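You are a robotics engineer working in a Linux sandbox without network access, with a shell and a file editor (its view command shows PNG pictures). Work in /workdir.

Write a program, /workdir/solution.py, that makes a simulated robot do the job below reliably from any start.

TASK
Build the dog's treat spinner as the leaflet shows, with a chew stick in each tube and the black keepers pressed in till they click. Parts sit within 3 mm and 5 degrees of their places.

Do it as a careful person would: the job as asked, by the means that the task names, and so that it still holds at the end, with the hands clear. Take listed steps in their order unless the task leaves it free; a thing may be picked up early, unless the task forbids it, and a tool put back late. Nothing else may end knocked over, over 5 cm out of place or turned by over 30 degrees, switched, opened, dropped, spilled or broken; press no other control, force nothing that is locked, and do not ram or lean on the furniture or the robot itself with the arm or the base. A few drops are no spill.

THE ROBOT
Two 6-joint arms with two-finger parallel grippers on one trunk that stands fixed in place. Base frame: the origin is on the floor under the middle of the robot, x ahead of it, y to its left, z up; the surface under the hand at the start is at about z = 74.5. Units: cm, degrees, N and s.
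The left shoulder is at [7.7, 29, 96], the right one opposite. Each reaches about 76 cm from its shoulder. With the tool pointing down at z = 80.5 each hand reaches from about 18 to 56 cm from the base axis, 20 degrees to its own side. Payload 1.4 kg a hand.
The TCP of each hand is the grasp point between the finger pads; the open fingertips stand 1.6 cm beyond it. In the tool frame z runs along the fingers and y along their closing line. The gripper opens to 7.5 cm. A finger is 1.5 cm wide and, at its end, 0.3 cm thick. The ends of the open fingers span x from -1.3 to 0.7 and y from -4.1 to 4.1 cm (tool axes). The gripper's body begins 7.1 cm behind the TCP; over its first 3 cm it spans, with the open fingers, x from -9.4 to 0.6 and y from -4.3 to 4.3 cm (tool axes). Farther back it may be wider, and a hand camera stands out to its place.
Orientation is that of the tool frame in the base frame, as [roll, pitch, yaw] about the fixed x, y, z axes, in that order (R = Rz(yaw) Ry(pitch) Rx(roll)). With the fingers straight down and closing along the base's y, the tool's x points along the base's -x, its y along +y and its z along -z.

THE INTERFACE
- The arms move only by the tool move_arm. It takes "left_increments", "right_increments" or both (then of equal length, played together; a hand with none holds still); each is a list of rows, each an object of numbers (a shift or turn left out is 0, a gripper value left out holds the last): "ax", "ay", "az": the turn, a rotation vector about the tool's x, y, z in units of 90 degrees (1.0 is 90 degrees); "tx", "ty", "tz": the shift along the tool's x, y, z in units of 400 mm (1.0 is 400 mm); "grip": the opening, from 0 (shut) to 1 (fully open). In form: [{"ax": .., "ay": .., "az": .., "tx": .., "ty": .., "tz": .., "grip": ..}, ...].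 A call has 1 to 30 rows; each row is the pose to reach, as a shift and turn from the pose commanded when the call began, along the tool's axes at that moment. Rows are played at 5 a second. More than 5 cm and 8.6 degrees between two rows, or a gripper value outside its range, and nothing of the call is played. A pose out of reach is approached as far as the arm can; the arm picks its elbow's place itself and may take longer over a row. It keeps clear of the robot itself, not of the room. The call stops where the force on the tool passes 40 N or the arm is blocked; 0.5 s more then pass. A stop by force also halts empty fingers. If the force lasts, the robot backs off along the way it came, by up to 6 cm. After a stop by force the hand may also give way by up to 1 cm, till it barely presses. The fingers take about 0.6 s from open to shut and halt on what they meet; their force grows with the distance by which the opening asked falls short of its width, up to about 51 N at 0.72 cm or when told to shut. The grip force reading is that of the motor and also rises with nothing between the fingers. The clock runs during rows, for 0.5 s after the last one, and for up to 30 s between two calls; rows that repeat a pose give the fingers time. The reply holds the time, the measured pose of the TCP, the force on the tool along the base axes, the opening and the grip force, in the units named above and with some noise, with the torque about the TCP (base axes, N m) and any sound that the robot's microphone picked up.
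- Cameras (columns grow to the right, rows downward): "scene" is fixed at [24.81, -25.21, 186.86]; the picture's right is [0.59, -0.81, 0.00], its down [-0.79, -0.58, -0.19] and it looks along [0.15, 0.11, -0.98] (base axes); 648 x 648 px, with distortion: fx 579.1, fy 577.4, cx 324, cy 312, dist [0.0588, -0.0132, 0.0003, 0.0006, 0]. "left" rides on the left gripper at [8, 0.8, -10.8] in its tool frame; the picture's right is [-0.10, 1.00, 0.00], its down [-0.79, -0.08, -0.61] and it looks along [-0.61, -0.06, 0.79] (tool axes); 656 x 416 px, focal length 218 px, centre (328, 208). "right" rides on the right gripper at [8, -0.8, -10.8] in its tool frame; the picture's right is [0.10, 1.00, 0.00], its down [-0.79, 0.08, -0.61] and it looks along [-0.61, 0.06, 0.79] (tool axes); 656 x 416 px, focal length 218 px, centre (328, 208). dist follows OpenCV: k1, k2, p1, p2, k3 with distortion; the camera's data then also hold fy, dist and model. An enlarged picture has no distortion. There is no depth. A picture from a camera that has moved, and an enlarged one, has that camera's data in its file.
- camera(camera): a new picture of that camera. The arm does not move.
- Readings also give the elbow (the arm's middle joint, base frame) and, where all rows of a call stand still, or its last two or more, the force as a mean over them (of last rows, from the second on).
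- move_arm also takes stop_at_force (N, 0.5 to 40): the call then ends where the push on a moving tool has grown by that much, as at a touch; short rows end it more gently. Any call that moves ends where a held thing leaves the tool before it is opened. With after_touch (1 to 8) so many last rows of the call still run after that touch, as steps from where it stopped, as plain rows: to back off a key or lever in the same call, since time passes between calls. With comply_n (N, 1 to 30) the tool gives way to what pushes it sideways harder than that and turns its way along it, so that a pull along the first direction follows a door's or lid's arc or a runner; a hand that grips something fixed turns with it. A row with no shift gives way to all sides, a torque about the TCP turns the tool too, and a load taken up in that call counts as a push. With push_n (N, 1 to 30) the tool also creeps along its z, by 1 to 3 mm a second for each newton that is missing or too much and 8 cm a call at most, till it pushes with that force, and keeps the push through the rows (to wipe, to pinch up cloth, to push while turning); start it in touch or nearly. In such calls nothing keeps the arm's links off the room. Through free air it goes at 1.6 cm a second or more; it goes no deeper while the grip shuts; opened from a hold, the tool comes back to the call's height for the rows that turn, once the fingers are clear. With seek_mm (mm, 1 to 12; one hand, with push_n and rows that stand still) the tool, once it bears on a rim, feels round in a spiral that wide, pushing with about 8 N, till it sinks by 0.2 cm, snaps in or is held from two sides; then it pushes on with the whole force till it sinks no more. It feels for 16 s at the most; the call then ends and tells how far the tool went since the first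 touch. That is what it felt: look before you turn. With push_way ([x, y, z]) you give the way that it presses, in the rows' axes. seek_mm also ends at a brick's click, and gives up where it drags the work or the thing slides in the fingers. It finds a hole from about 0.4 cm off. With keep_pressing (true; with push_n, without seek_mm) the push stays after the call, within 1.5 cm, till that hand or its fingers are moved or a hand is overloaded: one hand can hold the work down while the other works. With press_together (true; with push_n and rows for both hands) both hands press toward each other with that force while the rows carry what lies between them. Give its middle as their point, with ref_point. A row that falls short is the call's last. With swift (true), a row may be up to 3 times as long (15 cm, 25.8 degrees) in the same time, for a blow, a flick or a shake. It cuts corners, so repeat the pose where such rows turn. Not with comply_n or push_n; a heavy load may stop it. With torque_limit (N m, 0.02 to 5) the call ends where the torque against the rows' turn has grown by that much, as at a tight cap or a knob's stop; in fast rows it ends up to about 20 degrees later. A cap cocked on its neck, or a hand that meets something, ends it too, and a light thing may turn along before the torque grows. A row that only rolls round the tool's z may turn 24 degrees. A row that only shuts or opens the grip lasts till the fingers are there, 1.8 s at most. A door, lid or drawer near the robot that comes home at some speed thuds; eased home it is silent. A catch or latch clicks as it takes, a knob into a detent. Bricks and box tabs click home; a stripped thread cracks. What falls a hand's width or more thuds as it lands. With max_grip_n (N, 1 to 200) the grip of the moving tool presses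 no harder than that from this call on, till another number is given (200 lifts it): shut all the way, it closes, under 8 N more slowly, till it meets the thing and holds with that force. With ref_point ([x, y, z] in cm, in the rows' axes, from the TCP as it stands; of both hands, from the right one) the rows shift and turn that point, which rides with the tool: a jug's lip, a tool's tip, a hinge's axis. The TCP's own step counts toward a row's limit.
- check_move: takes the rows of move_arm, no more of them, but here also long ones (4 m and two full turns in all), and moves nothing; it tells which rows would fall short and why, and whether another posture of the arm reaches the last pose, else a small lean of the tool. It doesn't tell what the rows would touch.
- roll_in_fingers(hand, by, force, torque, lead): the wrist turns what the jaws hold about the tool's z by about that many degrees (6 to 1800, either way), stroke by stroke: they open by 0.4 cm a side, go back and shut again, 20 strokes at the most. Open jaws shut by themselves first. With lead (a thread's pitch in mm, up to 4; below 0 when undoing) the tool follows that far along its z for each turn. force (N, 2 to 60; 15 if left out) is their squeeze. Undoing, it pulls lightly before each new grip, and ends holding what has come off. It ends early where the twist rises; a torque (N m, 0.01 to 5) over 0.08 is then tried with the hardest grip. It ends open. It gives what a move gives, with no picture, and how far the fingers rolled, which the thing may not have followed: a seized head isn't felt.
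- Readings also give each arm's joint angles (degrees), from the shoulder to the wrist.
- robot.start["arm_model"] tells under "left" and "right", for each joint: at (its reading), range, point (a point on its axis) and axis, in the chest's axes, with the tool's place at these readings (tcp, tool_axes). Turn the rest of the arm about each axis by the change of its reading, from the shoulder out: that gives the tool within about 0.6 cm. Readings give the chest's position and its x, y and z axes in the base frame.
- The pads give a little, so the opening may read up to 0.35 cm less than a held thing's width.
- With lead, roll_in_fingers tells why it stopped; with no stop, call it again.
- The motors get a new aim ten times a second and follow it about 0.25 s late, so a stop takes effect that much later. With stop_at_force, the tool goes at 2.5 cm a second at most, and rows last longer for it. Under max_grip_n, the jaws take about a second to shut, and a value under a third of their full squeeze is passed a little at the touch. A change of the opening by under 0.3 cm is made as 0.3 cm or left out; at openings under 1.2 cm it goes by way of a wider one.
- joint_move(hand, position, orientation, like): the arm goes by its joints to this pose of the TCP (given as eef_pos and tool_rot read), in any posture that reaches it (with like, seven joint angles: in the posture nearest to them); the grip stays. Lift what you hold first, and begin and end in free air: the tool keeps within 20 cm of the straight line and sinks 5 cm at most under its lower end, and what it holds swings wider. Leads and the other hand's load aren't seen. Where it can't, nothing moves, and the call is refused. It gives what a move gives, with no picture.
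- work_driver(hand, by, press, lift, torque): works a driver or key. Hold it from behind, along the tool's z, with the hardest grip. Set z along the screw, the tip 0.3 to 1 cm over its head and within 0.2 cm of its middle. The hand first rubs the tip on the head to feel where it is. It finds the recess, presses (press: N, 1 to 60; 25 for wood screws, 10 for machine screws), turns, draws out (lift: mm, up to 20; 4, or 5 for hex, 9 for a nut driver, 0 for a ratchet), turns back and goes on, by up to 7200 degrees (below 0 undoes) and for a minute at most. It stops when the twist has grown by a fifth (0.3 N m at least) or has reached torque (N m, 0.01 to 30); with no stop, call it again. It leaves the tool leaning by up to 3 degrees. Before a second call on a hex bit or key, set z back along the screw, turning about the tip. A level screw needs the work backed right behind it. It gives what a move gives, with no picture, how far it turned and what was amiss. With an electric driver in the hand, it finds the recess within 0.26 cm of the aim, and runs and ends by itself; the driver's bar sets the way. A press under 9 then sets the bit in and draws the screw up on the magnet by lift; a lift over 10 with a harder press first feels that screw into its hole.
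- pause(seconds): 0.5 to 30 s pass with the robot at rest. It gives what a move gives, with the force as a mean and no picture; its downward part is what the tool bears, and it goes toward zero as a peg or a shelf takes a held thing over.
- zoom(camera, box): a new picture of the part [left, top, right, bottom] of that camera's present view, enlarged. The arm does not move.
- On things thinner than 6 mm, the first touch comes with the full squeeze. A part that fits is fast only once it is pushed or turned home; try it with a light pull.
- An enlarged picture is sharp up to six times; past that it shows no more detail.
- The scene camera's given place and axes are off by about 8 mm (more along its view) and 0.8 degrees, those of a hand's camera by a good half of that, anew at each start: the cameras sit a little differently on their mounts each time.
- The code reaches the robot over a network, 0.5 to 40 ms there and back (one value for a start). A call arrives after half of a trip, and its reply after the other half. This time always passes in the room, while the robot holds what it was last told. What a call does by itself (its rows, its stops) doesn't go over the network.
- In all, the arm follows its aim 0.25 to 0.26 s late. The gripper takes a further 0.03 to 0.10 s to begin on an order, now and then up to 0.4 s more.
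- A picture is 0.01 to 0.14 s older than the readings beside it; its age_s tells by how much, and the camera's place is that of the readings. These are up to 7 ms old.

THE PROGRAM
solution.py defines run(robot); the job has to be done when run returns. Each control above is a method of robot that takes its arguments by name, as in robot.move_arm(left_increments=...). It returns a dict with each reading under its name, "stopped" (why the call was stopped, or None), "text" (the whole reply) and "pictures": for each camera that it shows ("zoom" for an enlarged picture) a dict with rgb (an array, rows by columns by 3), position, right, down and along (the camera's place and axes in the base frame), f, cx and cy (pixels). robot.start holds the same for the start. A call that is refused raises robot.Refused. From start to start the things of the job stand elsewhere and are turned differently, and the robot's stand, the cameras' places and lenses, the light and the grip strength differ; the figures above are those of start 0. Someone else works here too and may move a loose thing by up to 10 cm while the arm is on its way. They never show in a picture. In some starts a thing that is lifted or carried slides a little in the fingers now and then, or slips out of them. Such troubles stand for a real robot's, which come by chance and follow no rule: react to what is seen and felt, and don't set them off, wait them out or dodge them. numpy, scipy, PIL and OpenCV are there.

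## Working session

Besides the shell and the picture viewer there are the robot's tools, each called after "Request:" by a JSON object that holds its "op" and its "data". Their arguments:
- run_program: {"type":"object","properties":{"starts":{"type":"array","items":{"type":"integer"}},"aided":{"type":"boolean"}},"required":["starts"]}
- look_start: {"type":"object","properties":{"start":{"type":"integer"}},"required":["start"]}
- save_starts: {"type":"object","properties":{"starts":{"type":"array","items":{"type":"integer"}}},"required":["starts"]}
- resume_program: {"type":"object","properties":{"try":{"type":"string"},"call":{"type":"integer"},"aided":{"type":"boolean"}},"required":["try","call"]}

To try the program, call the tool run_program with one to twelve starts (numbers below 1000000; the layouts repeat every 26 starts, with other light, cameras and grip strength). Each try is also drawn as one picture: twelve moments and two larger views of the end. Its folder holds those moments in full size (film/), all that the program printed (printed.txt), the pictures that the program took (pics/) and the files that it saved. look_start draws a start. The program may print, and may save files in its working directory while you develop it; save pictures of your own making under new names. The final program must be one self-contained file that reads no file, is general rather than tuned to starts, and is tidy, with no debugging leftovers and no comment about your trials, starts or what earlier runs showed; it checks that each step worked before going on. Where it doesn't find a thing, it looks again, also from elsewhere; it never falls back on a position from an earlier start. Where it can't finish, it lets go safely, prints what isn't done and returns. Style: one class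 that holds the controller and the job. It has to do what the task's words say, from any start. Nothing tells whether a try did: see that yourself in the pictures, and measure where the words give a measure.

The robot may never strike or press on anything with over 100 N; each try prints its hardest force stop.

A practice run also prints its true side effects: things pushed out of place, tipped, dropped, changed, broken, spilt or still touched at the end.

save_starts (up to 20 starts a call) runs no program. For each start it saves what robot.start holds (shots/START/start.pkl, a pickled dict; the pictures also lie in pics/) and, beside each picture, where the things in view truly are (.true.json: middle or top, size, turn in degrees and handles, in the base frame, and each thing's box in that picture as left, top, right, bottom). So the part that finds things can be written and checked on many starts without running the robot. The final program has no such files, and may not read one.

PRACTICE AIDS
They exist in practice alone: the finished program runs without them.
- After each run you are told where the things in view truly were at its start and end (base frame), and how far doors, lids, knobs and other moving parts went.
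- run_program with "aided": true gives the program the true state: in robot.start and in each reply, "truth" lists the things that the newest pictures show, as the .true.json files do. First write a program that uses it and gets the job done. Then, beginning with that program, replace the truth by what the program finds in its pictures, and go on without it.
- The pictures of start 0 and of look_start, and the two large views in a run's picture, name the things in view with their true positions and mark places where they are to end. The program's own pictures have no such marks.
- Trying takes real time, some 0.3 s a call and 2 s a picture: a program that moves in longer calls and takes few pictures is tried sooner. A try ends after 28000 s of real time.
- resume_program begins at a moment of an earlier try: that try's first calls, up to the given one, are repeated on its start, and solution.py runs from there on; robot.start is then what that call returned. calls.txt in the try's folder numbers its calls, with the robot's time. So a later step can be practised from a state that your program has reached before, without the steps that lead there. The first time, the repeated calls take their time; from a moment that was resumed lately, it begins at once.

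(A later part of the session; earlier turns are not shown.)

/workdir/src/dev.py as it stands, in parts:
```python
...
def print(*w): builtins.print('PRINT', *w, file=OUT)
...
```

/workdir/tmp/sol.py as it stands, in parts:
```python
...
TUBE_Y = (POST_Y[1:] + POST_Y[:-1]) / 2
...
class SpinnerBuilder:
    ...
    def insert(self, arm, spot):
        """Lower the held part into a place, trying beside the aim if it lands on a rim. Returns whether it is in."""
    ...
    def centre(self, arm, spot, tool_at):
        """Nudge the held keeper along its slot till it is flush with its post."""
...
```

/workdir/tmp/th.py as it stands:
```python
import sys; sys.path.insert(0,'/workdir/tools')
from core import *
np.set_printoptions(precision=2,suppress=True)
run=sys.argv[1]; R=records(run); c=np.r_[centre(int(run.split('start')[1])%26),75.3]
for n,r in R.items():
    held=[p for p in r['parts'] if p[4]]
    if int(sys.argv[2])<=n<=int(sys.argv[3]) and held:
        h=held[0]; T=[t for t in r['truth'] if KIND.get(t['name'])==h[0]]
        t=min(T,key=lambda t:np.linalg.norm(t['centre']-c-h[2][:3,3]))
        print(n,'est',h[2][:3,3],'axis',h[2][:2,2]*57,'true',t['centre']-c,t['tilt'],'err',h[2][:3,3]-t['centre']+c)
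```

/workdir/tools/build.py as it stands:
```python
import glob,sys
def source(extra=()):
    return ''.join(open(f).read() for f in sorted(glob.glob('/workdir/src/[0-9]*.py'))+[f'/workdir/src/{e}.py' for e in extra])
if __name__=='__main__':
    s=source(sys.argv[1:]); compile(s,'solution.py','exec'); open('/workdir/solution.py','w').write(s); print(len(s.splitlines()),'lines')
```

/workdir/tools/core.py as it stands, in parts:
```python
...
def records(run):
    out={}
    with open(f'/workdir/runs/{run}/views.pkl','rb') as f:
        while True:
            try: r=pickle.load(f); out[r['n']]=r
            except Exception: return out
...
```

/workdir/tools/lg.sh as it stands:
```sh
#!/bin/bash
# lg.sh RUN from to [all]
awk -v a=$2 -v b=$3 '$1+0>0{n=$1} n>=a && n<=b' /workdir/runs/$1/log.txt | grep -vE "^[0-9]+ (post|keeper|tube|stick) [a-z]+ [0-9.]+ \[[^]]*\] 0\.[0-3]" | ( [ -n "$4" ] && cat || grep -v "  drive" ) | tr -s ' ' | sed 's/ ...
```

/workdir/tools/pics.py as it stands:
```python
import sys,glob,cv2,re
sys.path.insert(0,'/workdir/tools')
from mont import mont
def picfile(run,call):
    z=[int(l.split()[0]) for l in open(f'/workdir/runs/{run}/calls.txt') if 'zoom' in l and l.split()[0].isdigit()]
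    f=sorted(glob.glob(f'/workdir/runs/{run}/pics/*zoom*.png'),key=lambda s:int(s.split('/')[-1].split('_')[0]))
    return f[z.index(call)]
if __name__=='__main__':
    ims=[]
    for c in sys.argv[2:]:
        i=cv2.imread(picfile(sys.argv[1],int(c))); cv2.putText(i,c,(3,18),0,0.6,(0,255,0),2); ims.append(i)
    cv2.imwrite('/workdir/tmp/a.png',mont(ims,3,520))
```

```bash
cd /workdir && cat > tmp/tt.py <<'E'
import sys; sys.path.insert(0,'/workdir/tools')
from core import *
for run in sys.argv[1:]:
    R=records(run); c=np.r_[centre(int(run.split('start')[1])%26),75.3]; print(run)
    for y in TUBE_Y:
        last=None; o=[]
        for n,r in R.items():
            tb=[t for t in r['truth'] or [] if t['name']=='treat tube' and np.linalg.norm(t['centre']-c-(0,y,9.3))<0.8]
            st=[t for t in r['truth'] or [] if t['name']=='chew stick' and np.linalg.norm(t['centre']-c-(0,y,10.8))<0.9]
            if tb:
                s=f"{tb[0]['tilt']}({tb[0]['centre'][0]-c[0]:.1f})"+(f"s{st[0]['centre'][0]-c[0]:.1f}" if st else '')
                if s!=last: o.append(f'{n}:{s}'); last=s
        print('  ',*o[-14:])
E
python3 tmp/tt.py 019_start19 020_start13 020_start4 020_start8; tools/lg.sh 019_start19 1085 1105 1 | cut -c1-130
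```

```text
019_start19
   355:0(0.0) 1025:1(0.1) 1038:0(0.0) 1065:0(0.0)s0.0 1071:0(0.0)s-0.1 1081:1(0.0)s-0.1 1105:1(0.1)s-0.1
   783:0(0.0) 806:0(0.1) 818:1(0.0) 878:0(0.1) 1099:0(0.1)s-0.1 1105:5(0.2)s-0.1 1108:4(0.2)s-0.1 1114:5(0.2)s-0.1 1117:1(0.1)s-0.2 1121:4(0.2)s-0.1 1138:3(0.2)s-0.1 1142:2(0.2)s-0.1 1146:2(0.1)s-0.1 1149:4(0.2)s-0.1
   553:1(0.0) 576:0(0.1) 590:0(0.0) 696:0(0.1) 710:0(0.0) 733:1(0.1) 747:1(0.0) 769:0(0.1) 793:0(0.0) 806:0(0.1) 851:0(0.0) 1132:0(0.0)s0.2 1138:4(-0.1)s0.1 1149:1(0.1)s0.1
020_start13
   447:0(0.0) 450:1(0.0) 465:0(0.0) 468:1(0.0) 481:0(0.0) 783:0(0.1) 796:0(0.0) 879:1(0.0) 907:0(0.0)s0.2 913:5(-0.1)s0.3 916:4(-0.1)s0.3 941:3(-0.1)s0.3 947:4(-0.1)s0.3 957:3(-0.1)s0.3
   496:1(0.0) 502:0(0.0) 783:0(0.1) 796:1(0.1) 818:1(0.0) 829:1(0.1) 841:1(0.0) 866:0(0.0) 879:0(0.1) 941:0(0.1)s0.2 947:2(0.0)s0.2
   572:1(0.0) 578:0(0.0) 976:1(0.0)s0.1 982:3(-0.1)s0.2
020_start4
   768:7(0.3)s-0.2 772:5(0.2)s-0.2 778:6(0.2)s-0.2 781:5(0.2)s-0.2 785:6(0.2)s-0.2 797:4(0.2)s-0.2 803:1(0.1)s-0.2 807:4(0.2)s-0.2 817:3(0.2)s-0.2 821:1(0.1)s-0.2 832:2(0.1)s-0.2 838:5(0.2)s-0.2 845:2(0.1)s-0.2 849:5(0.2)s-0.2
   322:1(0.0) 328:0(0.0) 485:0(0.1) 797:0(0.1)s0.1 803:0(0.1)s0.0
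   356:1(0.1) 362:0(0.1) 398:0(0.0) 408:0(0.1) 421:0(0.0) 444:0(0.1) 832:0(0.1)s0.1 838:0(0.1)s0.0
020_start8
   671:3(0.1)s-0.1 674:0(0.0)s-0.1 680:3(0.1)s-0.1 687:2(0.1)s-0.1 699:3(0.1)s-0.1 705:0(0.0)s-0.1 709:1(0.1)s-0.1 715:3(0.1)s-0.1 733:2(0.1)s-0.1 739:0(0.0)s-0.1 745:2(0.1)s-0.1 748:3(0.1)s-0.1 751:1(0.1)s-0.1 755:0(0.0)s-0.1
   357:1(0.0) 373:1(-0.1) 385:1(0.0) 402:0(0.0) 699:0(0.0)s0.1 705:1(0.0)s0.1
   412:1(-0.1) 418:0(0.0) 733:1(0.0)s0.5 739:5(-0.1)s0.4
1085 drive r 3 t1495 [-0.94 -0.4 24.03] err [-0.27 0.02 -0.27 -0.39 0.33 0.12] F [5. 2. 0.4]
1088 hold [0.95 0.87] 0.92 [0.01 -0.01 -0. 0.07 0.31 -0.08]
1089 drive r 2 t1497 [-0.87 -0.51 23.89] err [-0.18 -0.09 -0.21 -0.36 0.43 0.1] F [4.5 2.8 0.9]
1090 drive r 2 t1498 [-0.86 -0.48 23.23] err [-0.17 -0.05 -0.13 -0.35 0.42 0.09] F [1.6 1.7 -0.1]
1090 sink 7.65 0 [-0.24 -0.11 7.52] [1.6 1.7 -0.1]
1091 drive r 3 t1499 [-0.76 -0.43 21.99] err [-0.07 -0.01 -0.11 -0.24 0.24 0.09] F [-3. -1.4 -0.9]
1091 sink 6.4 0 [-0.11 -0.05 6.29] [-3. -1.4 -0.9]
1092 drive r 3 t1500 [-0.85 -0.44 20.7] err [-0.16 -0.01 -0.15 -0.28 0.07 0.12] F [-5.7 -2. -1.9]
1092 sink 5.15 0 [-0.16 -0.06 5.] [-5.7 -2. -1.9]
1093 drive r 3 t1502 [-0.78 -0.48 19.62] err [-0.09 -0.06 0.01 -0.27 0.05 0.01] F [1.1 0.7 -0.3]
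1093 sink 3.9 0 [-0.09 -0.1 3.91] [1.1 0.7 -0.3]
1094 drive r 3 t1503 [-0.79 -0.48 18.37] err [-0.1 -0.05 0.02 -0.26 0.04 0.01] F [-0.4 0.2 -0.3]
1094 sink 2.65 0 [-0.1 -0.09 2.67] [-0.4 0.2 -0.3]
1095 drive r 3 t1504 [-0.85 -0.51 17.09] err [-0.16 -0.09 -0.01 -0.25 0.02 -0.1] F [0.5 0.2 0.8]
1095 sink 1.4 0 [-0.16 -0.13 1.39] [0.5 0.2 0.8]
1096 drive r 3 t1505 [-0.79 -0.52 15.8] err [-0.1 -0.09 -0.06 -0.34 0.06 -0.08] F [-2.6 -0.6 -1.5]
1096 sink 0.15 0 [-0.1 -0.15 0.09] [-2.6 -0.6 -1.5]
1099 hold [0.96 0.93] 0.26 [-0. -0. -0. -0. -0. 0.]
1099 hold [0.96 0.93] 0.26 [0. 0. -0. -0. 0. -0.]
1099 in [-0.09 -0.07 -0.11 -0.46 -0.05 0.08]
1100 grip 3.92 3.93 0.1 F [1.6 1.3 -0.2]
1101 drive r 4 t1508 [-0.81 -0.55 19.06] err [-0.02 -0.08 -0.18 0. 0. 0.] F [0. 0.2 -0.5]
1102 drive r 1 t1509 [-0.84 -0.55 20.18] err [-0.06 -0.01 0.02 -0.06 0.04 0.04] F [4.9 1.7 1.4]
1103 drive r 20 t1515 [-6.13 -4.52 21.01] err [-0.06 0.09 -0.12 -0.2 -0.1 0.29] F [-1.2 -0.7 -0.9]
1105 track stick 0.31 [-0.01 -0.08 -0. 0.14 -0.01 -0.02]
1105 track stick 0.73 [-0.17 -0.11 -0.15 1.2 -2.94 0.1]
1105 INSPECT stick True [0.95 0.88] [-0.17 -0.11 -0.15 1.2 -2.94 0.1]
1105 PLAN stick right 21.0 2.0 [-12.46 -28.05 4.84] z [0.67 0.35 -0.66] x [-0.56 -0.34 -0.75] [[0. 0. 4.2]]
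```

```bash
cd /workdir && python3 tmp/th.py 020_start13 250 335 | cut -c1-130; tools/lg.sh 020_start13 248 335 | grep -v "sink" | cut -c1-120;  python3 tmp/th.py 020_start4 102 150 | cut -c1-130; tools/lg.sh 020_start4 102 150 | cut -c1-120
```

```text
259 est [-4.13 26.26  9.57] axis [-0.05  0.15] true [-4.1 26.3  9.4] 0 err [-0.03 -0.04  0.17]
262 est [-0.32  3.05 10.36] axis [-0.17 -0.44] true [-0.3  3.2 10.3] 1 err [-0.02 -0.15  0.06]
266 est [-0.15  2.99  8.81] axis [ 0.01 -0.49] true [-0.1  3.1  8.9] 1 err [-0.05 -0.11 -0.09]
277 est [-0.05  3.2   7.43] axis [-0.07  0.06] true [0.  3.4 7.4] 4 err [-0.05 -0.2   0.03]
282 est [0.03 3.43 9.08] axis [-0.21  0.29] true [0.2 3.5 9.1] 1 err [-0.17 -0.07 -0.02]
292 est [-0.21  3.1   8.94] axis [-0.03  0.07] true [0.  3.3 8.9] 3 err [-0.21 -0.2   0.04]
302 est [-0.4   3.12  8.83] axis [ 0.38 -0.34] true [-0.3  3.2  8.7] 4 err [-0.1  -0.08  0.13]
313 est [-0.13  3.31  9.01] axis [0.17 0.31] true [0.1 3.4 9. ] 5 err [-0.23 -0.09  0.01]
326 est [0.03 3.35 7.19] axis [ 0.31 -0.17] true [0.1 3.4 7.1] 3 err [-0.07 -0.05  0.09]
248 track post 0.88 [0.01 0.01 -0.18 -0.15 -0.13 0.15]
248 PLAN post left 5.5 4.0 [-4.09 26.31 6.35] z [0. -0.5 -0.87] x [-0. 0.87 -0.5] [[0. 0.4 0.]]
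253 track post 0.91 [0. -0.04 -0.07 0.02 -0.09 -0.49]
256 grip 0 3.92 53.1 F [-0.4 -0.2 0.6]
259 hold [0.96 0.68] 0.79 [0.04 -0. 0.07 0.55 1.14 0.13]
259 put True [-0.02 3.06 6.8] [0. 0. 1.] tool z [0.01 -0.52 -0.86]
262 hold [0.78 0.95] 0.69 [0.01 -0.01 0.09 0.05 0.69 0.2]
266 hold [0.79 0.92] 0.88 [-0.12 -0. -0.01 -0.14 1.79 -0.09]
277 hold [0.76 0.91] 0.9 [0.12 0. -0.04 0.05 -2.94 -0.14]
277 in [0.02 0.25 0.6 -3.01 0.04 -0.45]
282 hold [0.79 0.92] 0.88 [-0.11 -0. 0.04 -0.09 2.92 0.]
292 hold [0.74 0.89] 0.89 [-0.05 -0.01 0.02 -0.37 0.71 -0.1]
292 hold [0.74 0.89] 0.87 [-0.07 0.01 0.03 -0.47 1.03 -0.53]
292 hold [0.74 0.89] 0.87 [-0.07 0.01 0.03 -0.47 1.03 -0.53]
292 hold [0.74 0.89] 0.87 [-0.07 0.01 0.03 -0.47 1.03 -0.53]
302 hold [0.76 0.85] 0.87 [-0.01 -0. 0. -0.22 0.21 -0.14]
302 hold [0.76 0.85] 0.87 [-0.01 -0. -0. -0.47 0.33 -0.36]
302 hold [0.76 0.85] 0.87 [-0.01 -0. -0.07 -0.86 0.53 -0.63]
302 hold [0.76 0.85] 0.87 [-0.01 -0. -0. -0.47 0.33 -0.36]
313 hold [0.74 0.93] 0.85 [-0.01 -0.01 -0.01 -0.18 0.16 -0.02]
313 hold [0.74 0.93] 0.85 [-0.01 -0.01 -0.01 -0.23 0.2 -0.06]
313 hold [0.74 0.93] 0.85 [-0.01 -0.01 -0.01 -0.23 0.2 -0.06]
313 hold [0.74 0.93] 0.85 [-0.01 -0.01 -0.01 -0.23 0.2 -0.06]
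326 hold [0.8 0.88] 0.87 [0.13 0.02 -0.06 0.36 -1.39 -0.02]
326 in [0.11 0.27 0.36 -1.22 0.63 0.11]
327 grip 6.02 6.02 0.1 F [-3.5 1. 0.]
333 track post 0.93 [0.05 -0.01 -0.05 -0.38 -0.37 0.57]
333 INSPECT post True [0.7 0.91] [0.05 -0.01 -0.05 -0.38 -0.37 0.57]
112 est [-4.13 20.84  9.51] axis [ 0.02 -0.  ] true [-4.1 20.7  6.8] 0 err [-0.03  0.14  2.71]
115 est [ 0.1  -2.86 10.27] axis [-0.34 -0.71] true [ 0.1 -2.7 10.2] 4 err [-0.   -0.16  0.07]
119 est [-0.08 -2.9   8.69] axis [ 0.13 -0.54] true [-0.1 -2.9  8.7] 1 err [ 0.02 -0.   -0.01]
129 est [-0.09 -2.72  8.94] axis [ 0.52 -0.37] true [ 0.  -2.8  9. ] 1 err [-0.09  0.08 -0.06]
139 est [-0.   -3.15  9.03] axis [ 0.   -0.04] true [ 0.  -3.2  9. ] 0 err [-0.    0.05  0.03]
148 est [ 0.03 -3.11  6.82] axis [ 0.09 -0.32] true [ 0.  -3.2  6.8] 1 err [0.03 0.09 0.02]
102 track post 0.93 [-0.04 0.06 -0.13 -0.46 0.01 -0.12]
102 PLAN post left 4.0 4.0 [-4.08 20.81 6.29] z [-0. -0.5 -0.87] x [0.01 0.87 -0.5] [[0. 0. 0.]]
106 track post 0.9 [0.04 0.01 -0.01 0.14 -0.02 0.02]
109 grip 0 3.9 59.7 F [0.2 0.3 3.9]
112 hold [0.9 0.72] 0.34 [-0.02 0.02 0.08 -0.24 -0.25 0.]
112 hold [0.9 0.72] 0.92 [1.29 0.03 2.37 -0.55 -0.66 -0.23]
112 put True [-0.01 -3.12 6.8] [0. 0. 1.] tool z [-0.01 -0.49 -0.87]
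115 hold [0.91 0.91] 0.79 [0.13 -0.01 -0.07 0.25 2.93 -0.06]
119 hold [0.91 0.92] 0.81 [0.01 0. -0.01 -0.11 0.04 -0.1]
121 sink 1.15 0 [-0.06 0.15 1.56] [2.1 -0.2 6.8]
122 sink 1.56 4 [-0.19 0.33 1.54] [-2.6 -0.2 0.4]
123 sink 1.15 0 [-0.23 0.14 1.58] [2.5 -1.1 5.7]
124 sink 1.53 0 [-0.19 0.14 1.61] [-2.4 0.9 0.1]
129 hold [0.91 0.94] 0.78 [0. 0. -0.01 -0.1 0.03 -0.15]
131 sink 1.15 0 [-0. 0.02 1.61] [1.9 0.5 7.]
132 sink 1.61 4 [0.02 0.15 1.59] [-2.4 0.5 0.9]
133 sink 1.15 0 [-0.03 -0.05 1.62] [0.1 2. 4.4]
134 sink 1.57 0 [0.04 -0. 1.67] [-3.3 0.9 0.3]
139 hold [0.92 0.93] 0.79 [0. -0. -0.01 0.03 0.08 0.08]
139 hold [0.92 0.93] 0.78 [-0. -0. 0.01 0.09 0.49 0.23]
139 hold [0.92 0.93] 0.78 [-0.01 -0. 0.02 0.18 0.59 0.33]
139 hold [0.92 0.93] 0.78 [-0.01 -0. 0.01 0.12 0.53 0.26]
141 sink 1.15 0 [0.07 0.15 1.31] [-0.3 0.3 0.2]
142 sink 0.72 0 [0.08 0.11 0.75] [-0.8 0.8 0.2]
143 sink 0.28 0 [0.09 0.11 0.42] [-0.2 -0.8 0.3]
144 sink -0.15 0 [0.04 0.09 0.05] [1.8 0.9 6.3]
145 sink -0.0 0 [0.05 0.09 0.09] [0.5 0. 2.1]
148 hold [0.92 0.94] 0.83 [-0. -0. 0.01 0.08 0.33 0.09]
148 in [0.02 -0.11 0.01 0.65 0.11 -0.14]
149 grip 6.02 6.03 0.0 F [1. -0.6 0.1]
```

```bash
cd /workdir && wc -l src/* && cat src/10_geom.py src/20_shapes.py src/25_grasps.py
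```

```text
    89 src/10_geom.py
   256 src/20_shapes.py
   133 src/25_grasps.py
   223 src/30_vision.py
   132 src/35_spot.py
   235 src/40_robot.py
   156 src/50_see.py
   106 src/60_find.py
   195 src/70_plan.py
   209 src/80_act.py
   133 src/90_job.py
    49 src/dev.py
    30 src/exp2.py
    25 src/spy.py
  1971 total
"""Builds the dog's treat spinner: posts, tubes, keepers and chew sticks, in the leaflet's order.

Things are found and followed by fitting edge models to the camera pictures. Each hand camera is
located against the work board, which shows where the soft arm truly is. A planner chooses grasps
and regrasps that are in reach and clear, and each step is checked by eye before the next begins.
Lengths are in cm and angles in radians; poses are 4 x 4 matrices, in the board's frame unless noted.
"""
import collections
import functools
import itertools
from types import SimpleNamespace as Record

import cv2
import numpy as np
from scipy.spatial import ConvexHull, cKDTree
from scipy.spatial.transform import Rotation

DEG = np.pi / 180
X, Y, Z = np.eye(3)


# ---------------------------------------------------------------- poses

def rot(axis, angle):
    """Rotation matrices about a coordinate axis (0, 1 or 2)."""
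    angle = np.asarray(angle, float)
    i, j = (axis + 1) % 3, (axis + 2) % 3
    R = np.zeros(angle.shape + (3, 3))
    R[..., axis, axis] = 1
    R[..., i, i] = R[..., j, j] = np.cos(angle)
    R[..., j, i] = np.sin(angle)
    R[..., i, j] = -np.sin(angle)
    return R


def pose(R, p=(0, 0, 0)):
    T = np.zeros(np.broadcast_shapes(np.shape(R)[:-2], np.shape(p)[:-1]) + (4, 4))
    T[..., :3, :3], T[..., :3, 3], T[..., 3, 3] = R, p, 1
    return T


def shift(p):
    return pose(np.eye(3), p)


def inverse(T):
    R = np.swapaxes(T[..., :3, :3], -1, -2)
    return pose(R, -(R @ T[..., :3, 3:])[..., 0])


def apply(T, points):
    """Points (n x 3) carried by one pose or by a stack of poses."""
    return np.asarray(points) @ np.swapaxes(T[..., :3, :3], -1, -2) + T[..., None, :3, 3]


def twist(v, pivot):
    """The motion that turns by the rotation vector v[3:] about pivot and shifts by v[:3]."""
    R = Rotation.from_rotvec(v[..., 3:]).as_matrix()
    return pose(R, pivot - R @ pivot + v[..., :3])


def difference(A, B):
    """Shift and rotation vector, along the base axes, that take pose B to pose A."""
    turn = Rotation.from_matrix(A[:3, :3] @ B[:3, :3].T).as_rotvec()
    return np.r_[A[:3, 3] - B[:3, 3], turn]


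def within(A, B, limits):
    """Whether two poses agree within limits (cm, degrees) along and about the axes of B."""
    miss = difference(inverse(B) @ A, np.eye(4)) / (1, 1, 1, DEG, DEG, DEG)
    return bool((np.abs(miss) < limits).all())


def apart(A, B):
    """Distance and angle between two poses."""
    v = difference(A, B)
    return np.linalg.norm(v[:3]), np.linalg.norm(v[3:])


def spread(shifts, turns, R=np.eye(3)):
    """Covariance of a pose, from its deviations (cm, degrees) along and about the axes of R."""
    root = np.kron(np.eye(2), R) * np.r_[np.ones(3) * shifts, np.ones(3) * turns * DEG]
    return root @ root.T


def unit(v):
    return v / np.maximum(np.linalg.norm(v, axis=-1, keepdims=True), 1e-9)


# ---------------------------------------------------------------- shapes

def box(x, y, z):
    """Corners of a box; each extent is a (low, high) pair or a half width."""
    return np.array(list(itertools.product(*[e if np.ndim(e) else (-e, e) for e in (x, y, z)])), float)


def drum(radius, low, high, sides=32):
    a = np.arange(sides) * 2 * np.pi / sides
    return np.vstack([np.c_[radius * np.cos(a), radius * np.sin(a), np.full(sides, z)] for z in (low, high)])


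def convex(points):
    hull = ConvexHull(points)
    corners = hull.points[hull.vertices]
    centre = (corners.min(0) + corners.max(0)) / 2
    return Record(hull=hull, planes=np.unique(hull.equations.round(6) + 0.0, axis=0), corners=corners,
                  centre=centre, radius=np.linalg.norm(corners - centre, axis=1).max())


def outside(solid, points):
    """How far points lie outside the farthest face of a convex solid."""
    return (solid.planes[:, :3] @ points.reshape(-1, 3).T + solid.planes[:, 3:]).max(0).reshape(points.shape[:-1])


def sample_edges(edges, step):
    """Evenly spaced rows of (point, direction, two face normals) on edges given as (from, to, normals)."""
    edges = np.array(edges, float)
    length = np.linalg.norm(edges[:, 1] - edges[:, 0], axis=1)
    ends = np.cumsum(length)
    at = np.arange(step / 2, ends[-1], step)
    k = np.searchsorted(ends, at)
    rows = edges[k]
    way = unit(rows[:, 1] - rows[:, 0])
    rows[:, 0], rows[:, 1] = rows[:, 1] - way * (ends[k] - at)[:, None], way
    return rows


def thinned(points, step):
    return points[np.unique(np.floor(points / step), axis=0, return_index=True)[1]]


def make_shape(pieces, step, marks=(), blocks=(), hollows=(), blur=0.02):
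    """A shape of convex pieces, with outlines (marks) on level faces and plain blocks to keep clear of."""
    solids, rows = [convex(p) for p in pieces], []
    for solid in solids:
        hull, edges = solid.hull, []
        for i, j in itertools.product(range(len(hull.simplices)), range(3)):
            a, b = hull.equations[[i, hull.neighbors[i, j]], :3]
            if i < hull.neighbors[i, j] and a @ b < 0.9999:
                edges.append([*hull.points[np.delete(hull.simplices[i], j)], a, b])
        own = sample_edges(edges, step)
        P, _, A, B = own.transpose(1, 0, 2)
        cos = (A * B).sum(1, keepdims=True)
        probes = np.array([P + 0.01 * A - 0.03 * unit(B - cos * A), P + 0.01 * B - 0.03 * unit(A - cos * B),
                           P + 0.02 * (A + B)])
        covered = np.zeros(probes.shape[:2], bool)
        for other in solids:
            covered |= outside(other, probes) < 0
        rows.append(own[np.where(covered[0] == covered[1], ~covered[0], covered[2])])
    for line in marks:
        rows.append(sample_edges([[a, b, Z, Z] for a, b in zip(line, line[1:])], min(step, 0.25)))
    P, way, A, B = np.concatenate(rows).transpose(1, 0, 2)
    cos = (A * B).sum(1)
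    corners = np.vstack([s.corners for s in solids])
    core = P - 0.45 * unit(A + B)
    core = thinned(core[np.min([outside(solid, core) for solid in solids], 0) < -0.2], 4 * step)
    return Record(solids=solids, points=P, ways=way, faces=(A, B), crease=(cos < 0.6) | (cos > 0.9999),
                  corners=corners, blocks=blocks, hollows=[convex(h) for h in hollows], blur=blur, core=core,
                  skin=thinned(np.vstack([corners, P]), 0.7))


def with_edges(shape, keep):
    """The shape with only some of its edge points."""
    shape.points, shape.ways, shape.crease = shape.points[keep], shape.ways[keep], shape.crease[keep]
    shape.faces = [face[keep] for face in shape.faces]
    return shape


def oblong(x, y, z, half_x, half_y):
    return np.array([(x + i * half_x, y + j * half_y, z) for i, j in ((1, 1), (1, -1), (-1, -1), (-1, 1), (1, 1))])


def arc(radius, z, first=0, last=360):
    a = np.linspace(first, last, 33) * DEG
    return np.c_[radius * np.cos(a), radius * np.sin(a), np.full(33, z)]


def rounded(corners, radius):
    """A box with its edges rounded off."""
    centre = corners.mean(0)
    inner = corners - radius * np.sign(corners - centre)
    dents = [np.roll([1, 0.41, 0.41], k) for k in range(3)]
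    return np.vstack([inner + radius * d * np.sign(corners - centre) for d in dents])


# The board's frame lies in the middle of its top, x away from the robot. Each part's frame lies in
# its middle and is parallel to the board's once the part is built in.
BASE_TOP, TABLE_TOP, TABLE_FRONT = 2.2, -0.8, -21.0
POST_Y = 6.2 * np.array([1.5, 0.5, -0.5, -1.5])
TUBE_Y = (POST_Y[1:] + POST_Y[:-1]) / 2
POST_RACK = [(-4.0, 20.75 + 5.5 * k, 1.6) for k in range(4)]
KEEPER_RACK = [(-12.5, 20.75 + 5.5 * k, 1.1) for k in range(4)]
CUPS = [(-12.5, -21.0 - 7.0 * k, 0.0) for k in range(3)]
MAT_POINTS = np.array(list(itertools.product(range(-16, 17, 2), range(-40, 41, 2), [0.05])))


def plank_shape(pieces, holes, marks=(), blocks=None, hollows=()):
    """A shape with holes that reach down to the mat. Its long edges get fewer points than its short ones."""
    hollows = [*hollows, *(np.vstack([hole, hole * (1, 1, 0)]) for hole in holes)]
    shape = make_shape(pieces, 0.4, [*holes, *marks], blocks or pieces, hollows)
    return with_edges(shape, (np.abs(shape.ways[:, 1]) < 0.99) | (np.arange(len(shape.ways)) % 5 < 2))


def board_shape():
    boxes = [box(17, 41, (TABLE_TOP, 0)), box((-6.2, -1.8), (18.5, 39.5), (0, 1.6)),
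             box((-14.5, -10.5), (18.5, 39.5), (0, 1.1))]
    holes = [oblong(*hole, 1.47, 0.67) for hole in POST_RACK] + [oblong(*hole, 0.49, 0.87) for hole in KEEPER_RACK]
    return plank_shape(boxes + [drum(1.65, 0, 2.0) + cup for cup in CUPS], holes, (),
                       boxes + [drum(1.7, 0, 2.0, 8) + cup for cup in CUPS], [drum(1.1, 0, 2.0) + cup for cup in CUPS])


def base_shape():
    bone = np.vstack([arc(0.93, BASE_TOP, 143, -90) + (0.76, 3.33, 0), (0.75, 0, BASE_TOP)])
    return plank_shape([box(8.5, 13.5, (0, BASE_TOP))], [oblong(0, y, BASE_TOP, 1.41, 0.61) for y in POST_Y],
                       [bone * (i, j, 1) - 5.69 * X for i in (1, -1) for j in (1, -1)])


def post_shape():
    prong = np.vstack([box((0.44, 2), 0.89, (4.2, 5.98)), box((0.66, 2), 0.89, (4.2, 6.2))])
    tenon = np.vstack([box(1.4, 0.61, (-6.0, -4.6)), box(1.2, 0.45, (-6.2, -4.6))])
    return make_shape([box(2, 0.89, (-4.6, 4.2)), prong, prong * (-1, 1, 1), tenon], 0.25,
                      blocks=[box(2, 0.9, (-4.6, 6.2)), box(1.4, 0.6, (-6.2, -4.6))])


def keeper_shape():
    cap = box(1.98, 0.87, (-0.18, 1.2))
    tongue = np.vstack([box(0.4, 0.78, (-1.05, -0.18)), box(0.25, 0.78, (-1.2, -0.18))])
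    shape = make_shape([rounded(cap, 0.15), tongue], 0.15, blocks=[cap, box(0.4, 0.8, (-1.2, -0.2))])
    shape.crease[:] = False
    return shape


def tube_shape():
    lay, axle = rot(0, 90 * DEG), 2.1 * Z
    pins = [drum(radius, side * start, side * end, 16) @ lay + axle
            for side in (1, -1) for radius, start, end in ((0.41, 2.02, 3.0), (0.72, 1.75, 2.02))]
    return make_shape([drum(1.9, -4.75, 4.75, 48)] + pins, 0.2, [arc(1.54, 4.75)],
                      [drum(1.8, -4.75, 4.7, 20), box(0.4, 3.0, 0.4) + axle], [drum(1.55, -4.5, 4.75)])


SHAPES = {"board": board_shape(), "base": base_shape(), "post": post_shape(), "keeper": keeper_shape(),
          "tube": tube_shape(), "stick": make_shape([drum(0.95, -4.8, 4.8)], 0.3, blocks=[drum(1.0, -4.8, 4.8, 12)], blur=0.12)}


# ---------------------------------------------------------------- arms

SIDE = {"left": 1, "right": -1}
JOINT_LOW = np.array([-140, -88, -88, -178, -88, -118]) * DEG
JOINT_HIGH = np.array([140, 118, 85, -2, 88, 118]) * DEG
POINT_DOWN = np.diag([-1.0, 1, -1])
JOINT_STIFFNESS = 100 * np.array([400, 400, 400, 11, 11, 11])
FULL_OPENING, EMPTY_OPENING, ARM_LENGTH, TABLE_HEIGHT = 7.5, 0.3, 52.0, 74.5
REST = {hand: np.array([42 * side, -15, 0, -40, 0, 0]) * DEG for hand, side in SIDE.items()}


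def arm_frames(hand, q):
    """Frames of the shoulder, elbow, forearm's end, wrist and tool at the joint angles q."""
    T, frames = pose(rot(2, q[..., 0]), (6, 30 * SIDE[hand], 96)), []
    for k, (axis, link) in enumerate([(1, (2, 0, 0)), (1, (0, 0, 26.4)), (1, (24.5, 0, 6)), (0, (0, 0, -7.4))]):
        T = T @ pose(rot(axis, q[..., k + 1]), link)
        frames.append(T)
    return frames + [T @ pose(rot(2, q[..., 5])) @ pose(POINT_DOWN, (-4.4, 0, -16.63))]


def solve_arm(hand, T):
    """Joint angles, with their margin, for tool poses in the robot's base frame."""
    R = T[..., :3, :3]
    wrist = T[..., :3, 3] - R @ (4.4, 0, 16.63) - (6, 30 * SIDE[hand], 96)
    swing = np.arctan2(wrist[..., 1], wrist[..., 0])
    M = rot(2, -swing) @ R @ POINT_DOWN
    pitch = np.arctan2(M[..., 0, 2], M[..., 2, 2])
    out = np.hypot(wrist[..., 0], wrist[..., 1]) - 2 + 7.4 * np.sin(pitch)
    up = wrist[..., 2] + 7.4 * np.cos(pitch)
    upper, fore = 26.4, np.hypot(24.5, 6)
    bend = np.arccos(np.clip((out ** 2 + up ** 2 - upper ** 2 - fore ** 2) / (2 * upper * fore), -1, 1))
    lean = np.arctan2(out, up) - np.arctan2(fore * np.sin(bend), upper + fore * np.cos(bend))
    elbow = bend - np.arctan2(24.5, 6)
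    q = np.stack([swing, lean, elbow, pitch - lean - elbow, -np.arcsin(np.clip(M[..., 1, 2], -1, 1)),
                  np.arctan2(M[..., 1, 0], M[..., 1, 1])], -1)
    return q, joint_margin(q)


def joint_torques(hand, q, point, force):
    """The joints' torques (N cm) with which the tool exerts a force at a point given in its own frame."""
    frames = arm_frames(hand, q)
    axes = np.array([Z] + [T[:3, 1] for T in frames[:3]] + [frames[3][:3, 0], frames[3][:3, 2]])
    origins = np.array([(6, 30 * SIDE[hand], 96)] + [T[:3, 3] for T in frames[:4] + frames[3:4]])
    return np.cross(axes, apply(frames[-1], [point]) - origins) @ force


def joint_margin(q):
    """How many degrees the joints keep from their ends and from a stretched elbow."""
    bend = q[..., 2] + np.arctan2(24.5, 6)
    return np.minimum(np.minimum(q - JOINT_LOW, JOINT_HIGH - q).min(-1), (bend - 15 * DEG) / 2) / DEG


def hand_pieces(opening):
    """Convex pieces of a hand in its tool frame: fingertips, the rest of the fingers, slide and motor."""
    levels = [box((back, 0.6), (opening / 2 + inner, opening / 2 + outer), (z, z)) for back, inner, outer, z in
              ((-0.6, 0.02, 0.28, 1.46), (-3.0, 0.16, 0.72, -0.9), (-7.3, 0.3, 2.7, -4.6), (-9.4, 0.3, 2.7, -5.0),
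               (-9.4, 0.3, 2.7, -6.8))]
    fingers = [np.vstack(levels[a:b]) * (1, side, 1) for a, b in ((0, 2), (1, 3), (2, 5)) for side in (1, -1)]
    return fingers + [box((-9.4, 0.6), 4.6, (-8.8, -6.1)), drum(3.3, -20, -8.8, 8) - 4.4 * X]


def fingertip_shape():
    """The outline of the open fingertips."""
    shape = make_shape(hand_pieces(FULL_OPENING)[:2], 0.1)
    shape.crease[:] = False
    return with_edges(shape, shape.points[:, 2] > -0.85)


@functools.lru_cache(None)
def hand_balls(width, gap):
    """Balls (x, y, z, radius) that cover a hand, margin included, as it shuts on width from gap a side."""
    def line(a, b, count):
        return np.linspace(a, b, count)

    inner, outer = width / 2 - 0.05, width / 2 + gap
    half = []
    for y in ((inner, inner, inner + 0.4), (outer + 0.2, outer + 0.65, outer + 2.6)):
        half += [line((0.5, y[0], 1.5, 0.2), (-0.55, y[0], 1.5, 0.2), 3),
                 line((0.5, y[0], 1.5, 0.2), (0.5, y[1], -0.9, 0.25), 5)[1:],
                 line((-0.55, y[0], 1.5, 0.2), (-2.9, y[1], -0.9, 0.25), 6)[1:],
                 line((0.5, y[1], -0.9, 0.25), (0.5, y[2], -4.6, 0.5), 5)[1:],
                 line((-2.9, y[1], -0.9, 0.25), (-6.8, y[2], -4.4, 0.5), 6)[1:],
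                 line((-8.1, y[2], -4.8, 0.5), (-9.3, y[2], -5.1, 0.5), 2)]
    side = max(outer + 2.2, 4.0)
    half += [line((0.1, side, -6.8, 1.0), (-8.9, side, -6.8, 1.0), 6),
             line((0.1, 0.8, -6.8, 1.0), (0.1, side, -6.8, 1.0), 4)[:3],
             line((-8.9, 0.8, -6.8, 1.0), (-8.9, side, -6.8, 1.0), 4)[:3],
             line((-1.8, 1.5, -8.0, 2.3), (-7.0, 1.5, -8.0, 2.3), 3)]
    middle = [line((-4.4, 0, -10.5, 4.0), (-4.4, 0, -16.6, 4.6), 3), [(-8.2, 0, -9.8, 2.3), (8.6, 0, -11.8, 3.1)],
              line((0.5, 0, -12.2, 1.4), (6, 0, -12.2, 1.6), 4)]
    half = np.vstack(half)
    return np.float32(np.vstack([half, half * (1, -1, 1, 1)] + middle))


def arm_balls(hand, q):
    """Centres and radii of balls that cover the forearm and the wrist."""
    _, elbow, end, wrist, _ = arm_frames(hand, q)
    centres = [apply(elbow, [(8, 0, 6), (14, 0, 6), (20, 0, 6)]), apply(end, [(0, 0, 0), (5.5, 0, -2), (5.5, 0, -7.4)])]
    return np.concatenate(centres, -2), np.array([5, 5, 5, 5, 4.5, 4.8])


# ---------------------------------------------------------------- grasps and places

FINGER_GAP = 0.3
# How far (cm, degrees) a part may seem to be off its seat: while it is still held, and once it has been let go.
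SNUG = {"post": (0.6, 0.6, 0.5, 6, 6, 6), "tube": (0.6, 0.6, 0.6, 7, 12, 7),
        "keeper": (0.4, 0.12, 0.65, 5, 6, 6), "stick": (1.0, 1.0, 1.2, 12, 12, 180)}
IN_PLACE = {"post": (0.35, 0.3, 0.3, 3, 3, 4), "tube": (0.35, 0.3, 0.3, 4, 4, 10),
            "keeper": (0.3, 0.3, 0.3, 5, 5, 5), "stick": (1.0, 1.0, 1.0, 15, 15, 180)}
FOOT = {"post": -6.2, "tube": 2.1, "keeper": -1.2, "stick": -4.8}
PAD_POINT, FINGERTIP, KEEPER_TOP = 1.0 * Z, 1.5 * Z, 1.2


def like_turns(kind):
    """The turns that leave a part as it is."""
    if kind == "stick":
        return pose(np.array([rot(2, a * DEG) @ rot(0, b * DEG) for b in (0, 180) for a in range(0, 360, 15)]))
    return pose(rot(2, [0, np.pi]))


def grasp_lines(kind):
    """Closing directions of a part, each with the width, the points that the pads may aim at, and a cost."""
    def points(*axes):
        return np.array(list(itertools.product(*axes)), float)

    if kind == "post":
        along = (-3.8, -2, 0, 1.5, 3, 4.2, 5.4)
        return [(X, 4.0, points([0], (-0.4, 0, 0.4), along), 0), (Y, 1.8, points((-1, 0, 1), [0], (-2, 0, 1.5, 3)), 1.5),
                (X, 4.0, points([0], (-0.95, 0.95), (-2, 0, 2)), 4), (X, 2.8, points([0], [0], (-5.5, -5.9)), 4),
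                *((rot(2, a * DEG) @ X, 4.4, points([0], [0], along), 6) for a in (-24, 24))]
    if kind == "keeper":
        return [(X, 4.0, points([0], (-0.5, -0.25, 0, 0.25, 0.5), (0.2, 0.5, 0.8, 1.0)), 0),
                (Y, 1.8, points((-1.9, -1.6, -1.1, -0.4, 0.4, 1.1, 1.6, 1.9), [0], (0.2, 0.6, 0.9, 1.15)), 0),
                *((line, 1.4, points([1.5], (-0.2, 0.2), [0.5]), 0) for line in (Z, -Z))]
    if kind == "tube":
        return [(rot(2, a * DEG) @ X, 3.8, points([0], [0], (-3.7, -2, 0, 2, 3, 4)), 0) for a in range(0, 180, 15)]
    return [(X, 2.0, points([0], [0], (0, 2, 3.6, 4.2)), 0)]


@functools.lru_cache(None)
def grasps(kind):
    """All ways to hold a part: tool poses in its frame, widths, and costs that grow as the pads get less of it.

    They come in equal groups, one for each of the part's like turns.
    """
    shape = SHAPES[kind]
    pad = np.array([(x, 0, z) for x in np.arange(-1.3, 0.6, 0.2) for z in np.arange(-0.7, 1.6, 0.2) if x - z > -2.2])
    poses, widths, costs = [], [], []
    for line, width, aims, cost in grasp_lines(kind):
        across = Z if line[2] == 0 else X
        R = np.c_[np.cross(line, across), line, across] @ rot(1, np.arange(0, 360, 5 if kind == "keeper" else 10) * DEG)
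        T = pose(R[:, None], aims - R[:, None] @ PAD_POINT).reshape(-1, 4, 4)
        touch = apply(T, pad)
        block = min(shape.blocks, key=lambda block: abs(np.ptp(block @ line) - width))
        share = (outside(convex(block), touch) < 0).mean(1)
        if kind in ("tube", "stick"):
            share = 2 * ((np.hypot(touch[..., 0], touch[..., 1]) < 0.3) & (np.abs(touch[..., 2]) < 4.7)).mean(1)
        fits = share > (0.07 if cost > 3 else 0.13)
        skin = apply(inverse(T), shape.skin)
        for k, piece in enumerate(hand_pieces(width) + [box((-1.5, 10), 2, (-13.5, -10.5))]):
            near = outside(convex(piece), skin) < (1.0 if k >= 6 else 0.25 if cost > 3 else 0.6)
            fits &= ~(near & ((np.abs(skin[..., 1]) > width / 2 + 0.05) | (k >= 6))).any(1)
        if kind == "tube" and abs(line[1]) > 0.6:
            along = apply(T, [PAD_POINT])[:, 0, 2]
            fits &= np.where(T[:, 2, 2] < 0, along > 2.5, (along < -1) & (T[:, 2, 2] > 0.3))
        lever = np.linalg.norm(apply(T, [PAD_POINT])[:, 0], axis=1)
        poses.append(T[fits])
        widths.append(np.full(fits.sum(), width))
        costs.append((cost + 3 * np.exp(-share / 0.15) + 0.04 * lever)[fits])
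    turns = like_turns(kind)
    return Record(T=(turns[:, None] @ np.concatenate(poses)).reshape(-1, 4, 4),
                  width=np.tile(np.concatenate(widths), len(turns)), cost=np.tile(np.concatenate(costs), len(turns)))


def place(T, cost=0.0, entry=0.0, proud=0.0, way=(0, 0, 3.0), seat=False, pressed=False):
    """Somewhere to put a part. It comes from T + way, is guided from entry above T, and is let go proud above T."""
    return Record(T=T, on_base=T, cost=cost, entry=entry, proud=proud, way=np.array(way), seat=seat, pressed=pressed, part=None)


def askew(spot, part):
    """Ways to let a part go on one edge, tilted, so that it settles at a place on level ground."""
    angle, corners = (20 if part.kind == "keeper" else 12) * DEG, part.shape.corners
    poses = [spot.T @ pose(rot(axis, side * angle)) for axis in range(3) for side in (1, -1)
             if abs(spot.T[2, axis]) < 0.5 and not spot.entry]
    ground = apply(spot.T, corners)[:, 2].min()
    return [place(shift((ground - apply(T, corners)[:, 2].min()) * Z) @ T, spot.cost + 2, proud=spot.proud) for T in poses]


def seats(kind):
    """Where the parts of a kind belong, from left to right."""
    rows, z, entry, proud, way = {"post": (POST_Y, 6.8, 1.6, 0, (0, 0, 3.5)),
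                                  "tube": (TUBE_Y, 9.3, 2.0, 0, (-5, 0, 2.7)),
                                  "keeper": (POST_Y, 13.2, 1.0, 0, (0, 0, 3.0)),
                                  "stick": (TUBE_Y, 10.8, 8.1, 0.15, (0, 0, 9.8))}[kind]
    return [place(shift((0, y, z)), 0, entry, proud, way, True, kind == "keeper") for y in rows]


def fingertip_turns(step):
    """Orientations of the tool, step degrees apart, in which its shut fingertips may push on something."""
    turns = np.array(list(itertools.product(range(0, 360, step), np.arange(0, 76, step / 2), range(0, 360, step)))) * DEG
    return rot(2, turns[:, 0]) @ rot(1, turns[:, 1]) @ rot(2, turns[:, 2]) @ POINT_DOWN, turns[:, 1]


def pushed(part, contact, way):
    """The poses that a part goes through as a point of it is pushed along way, in six steps."""
    poses, size = [part.T], np.hypot(*(part.shape.core @ part.T[:2, :3].T).T).mean() + 0.3
    for point in np.linspace(contact, contact + way, 6, endpoint=False):
        lever = (point - poses[-1][:3, 3]) * (1, 1, 0)
        move = (size ** 2 * way + (lever @ way) * lever) / (size ** 2 + lever @ lever) / 6
        poses.append(twist(np.r_[move, np.cross(lever, move) / size ** 2], poses[-1][:3, 3]) @ poses[-1])
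    return np.array(poses)


def column(points):
    """An obstacle: the points and everything under them, since the hands come from above."""
    solid = convex(np.vstack([points, points * (1, 1, 0) - 30 * Z]))
    solid.low, solid.high, solid.planes = solid.corners.min(0), solid.corners.max(0), np.float32(solid.planes)
    return solid


def clearance(centres, radii, obstacles, horizon=1.0):
    """For each set of balls (n x balls x 3), its least room to each obstacle (n x obstacles), up to horizon."""
    room = np.full((len(centres), len(obstacles)), horizon)
    if room.size:
        xyz, radii = np.ascontiguousarray(centres.T, np.float32), np.broadcast_to(np.float32(radii), centres.shape[1:2])
        low, high = xyz.min(2) - radii - horizon, xyz.max(2) + radii + horizon
        bounds = np.array([(solid.low, solid.high) for solid in obstacles])[..., None]
        near = ((high > bounds[:, 0]) & (low < bounds[:, 1])).all(1)
        for k in np.flatnonzero(near.any(1)):
            gaps = outside(obstacles[k], xyz.compress(near[k], 1).reshape(3, -1).T).reshape(-1, len(centres))
            room[:, k] = (gaps - radii[near[k], None]).min(0).clip(max=horizon)
    return room
```

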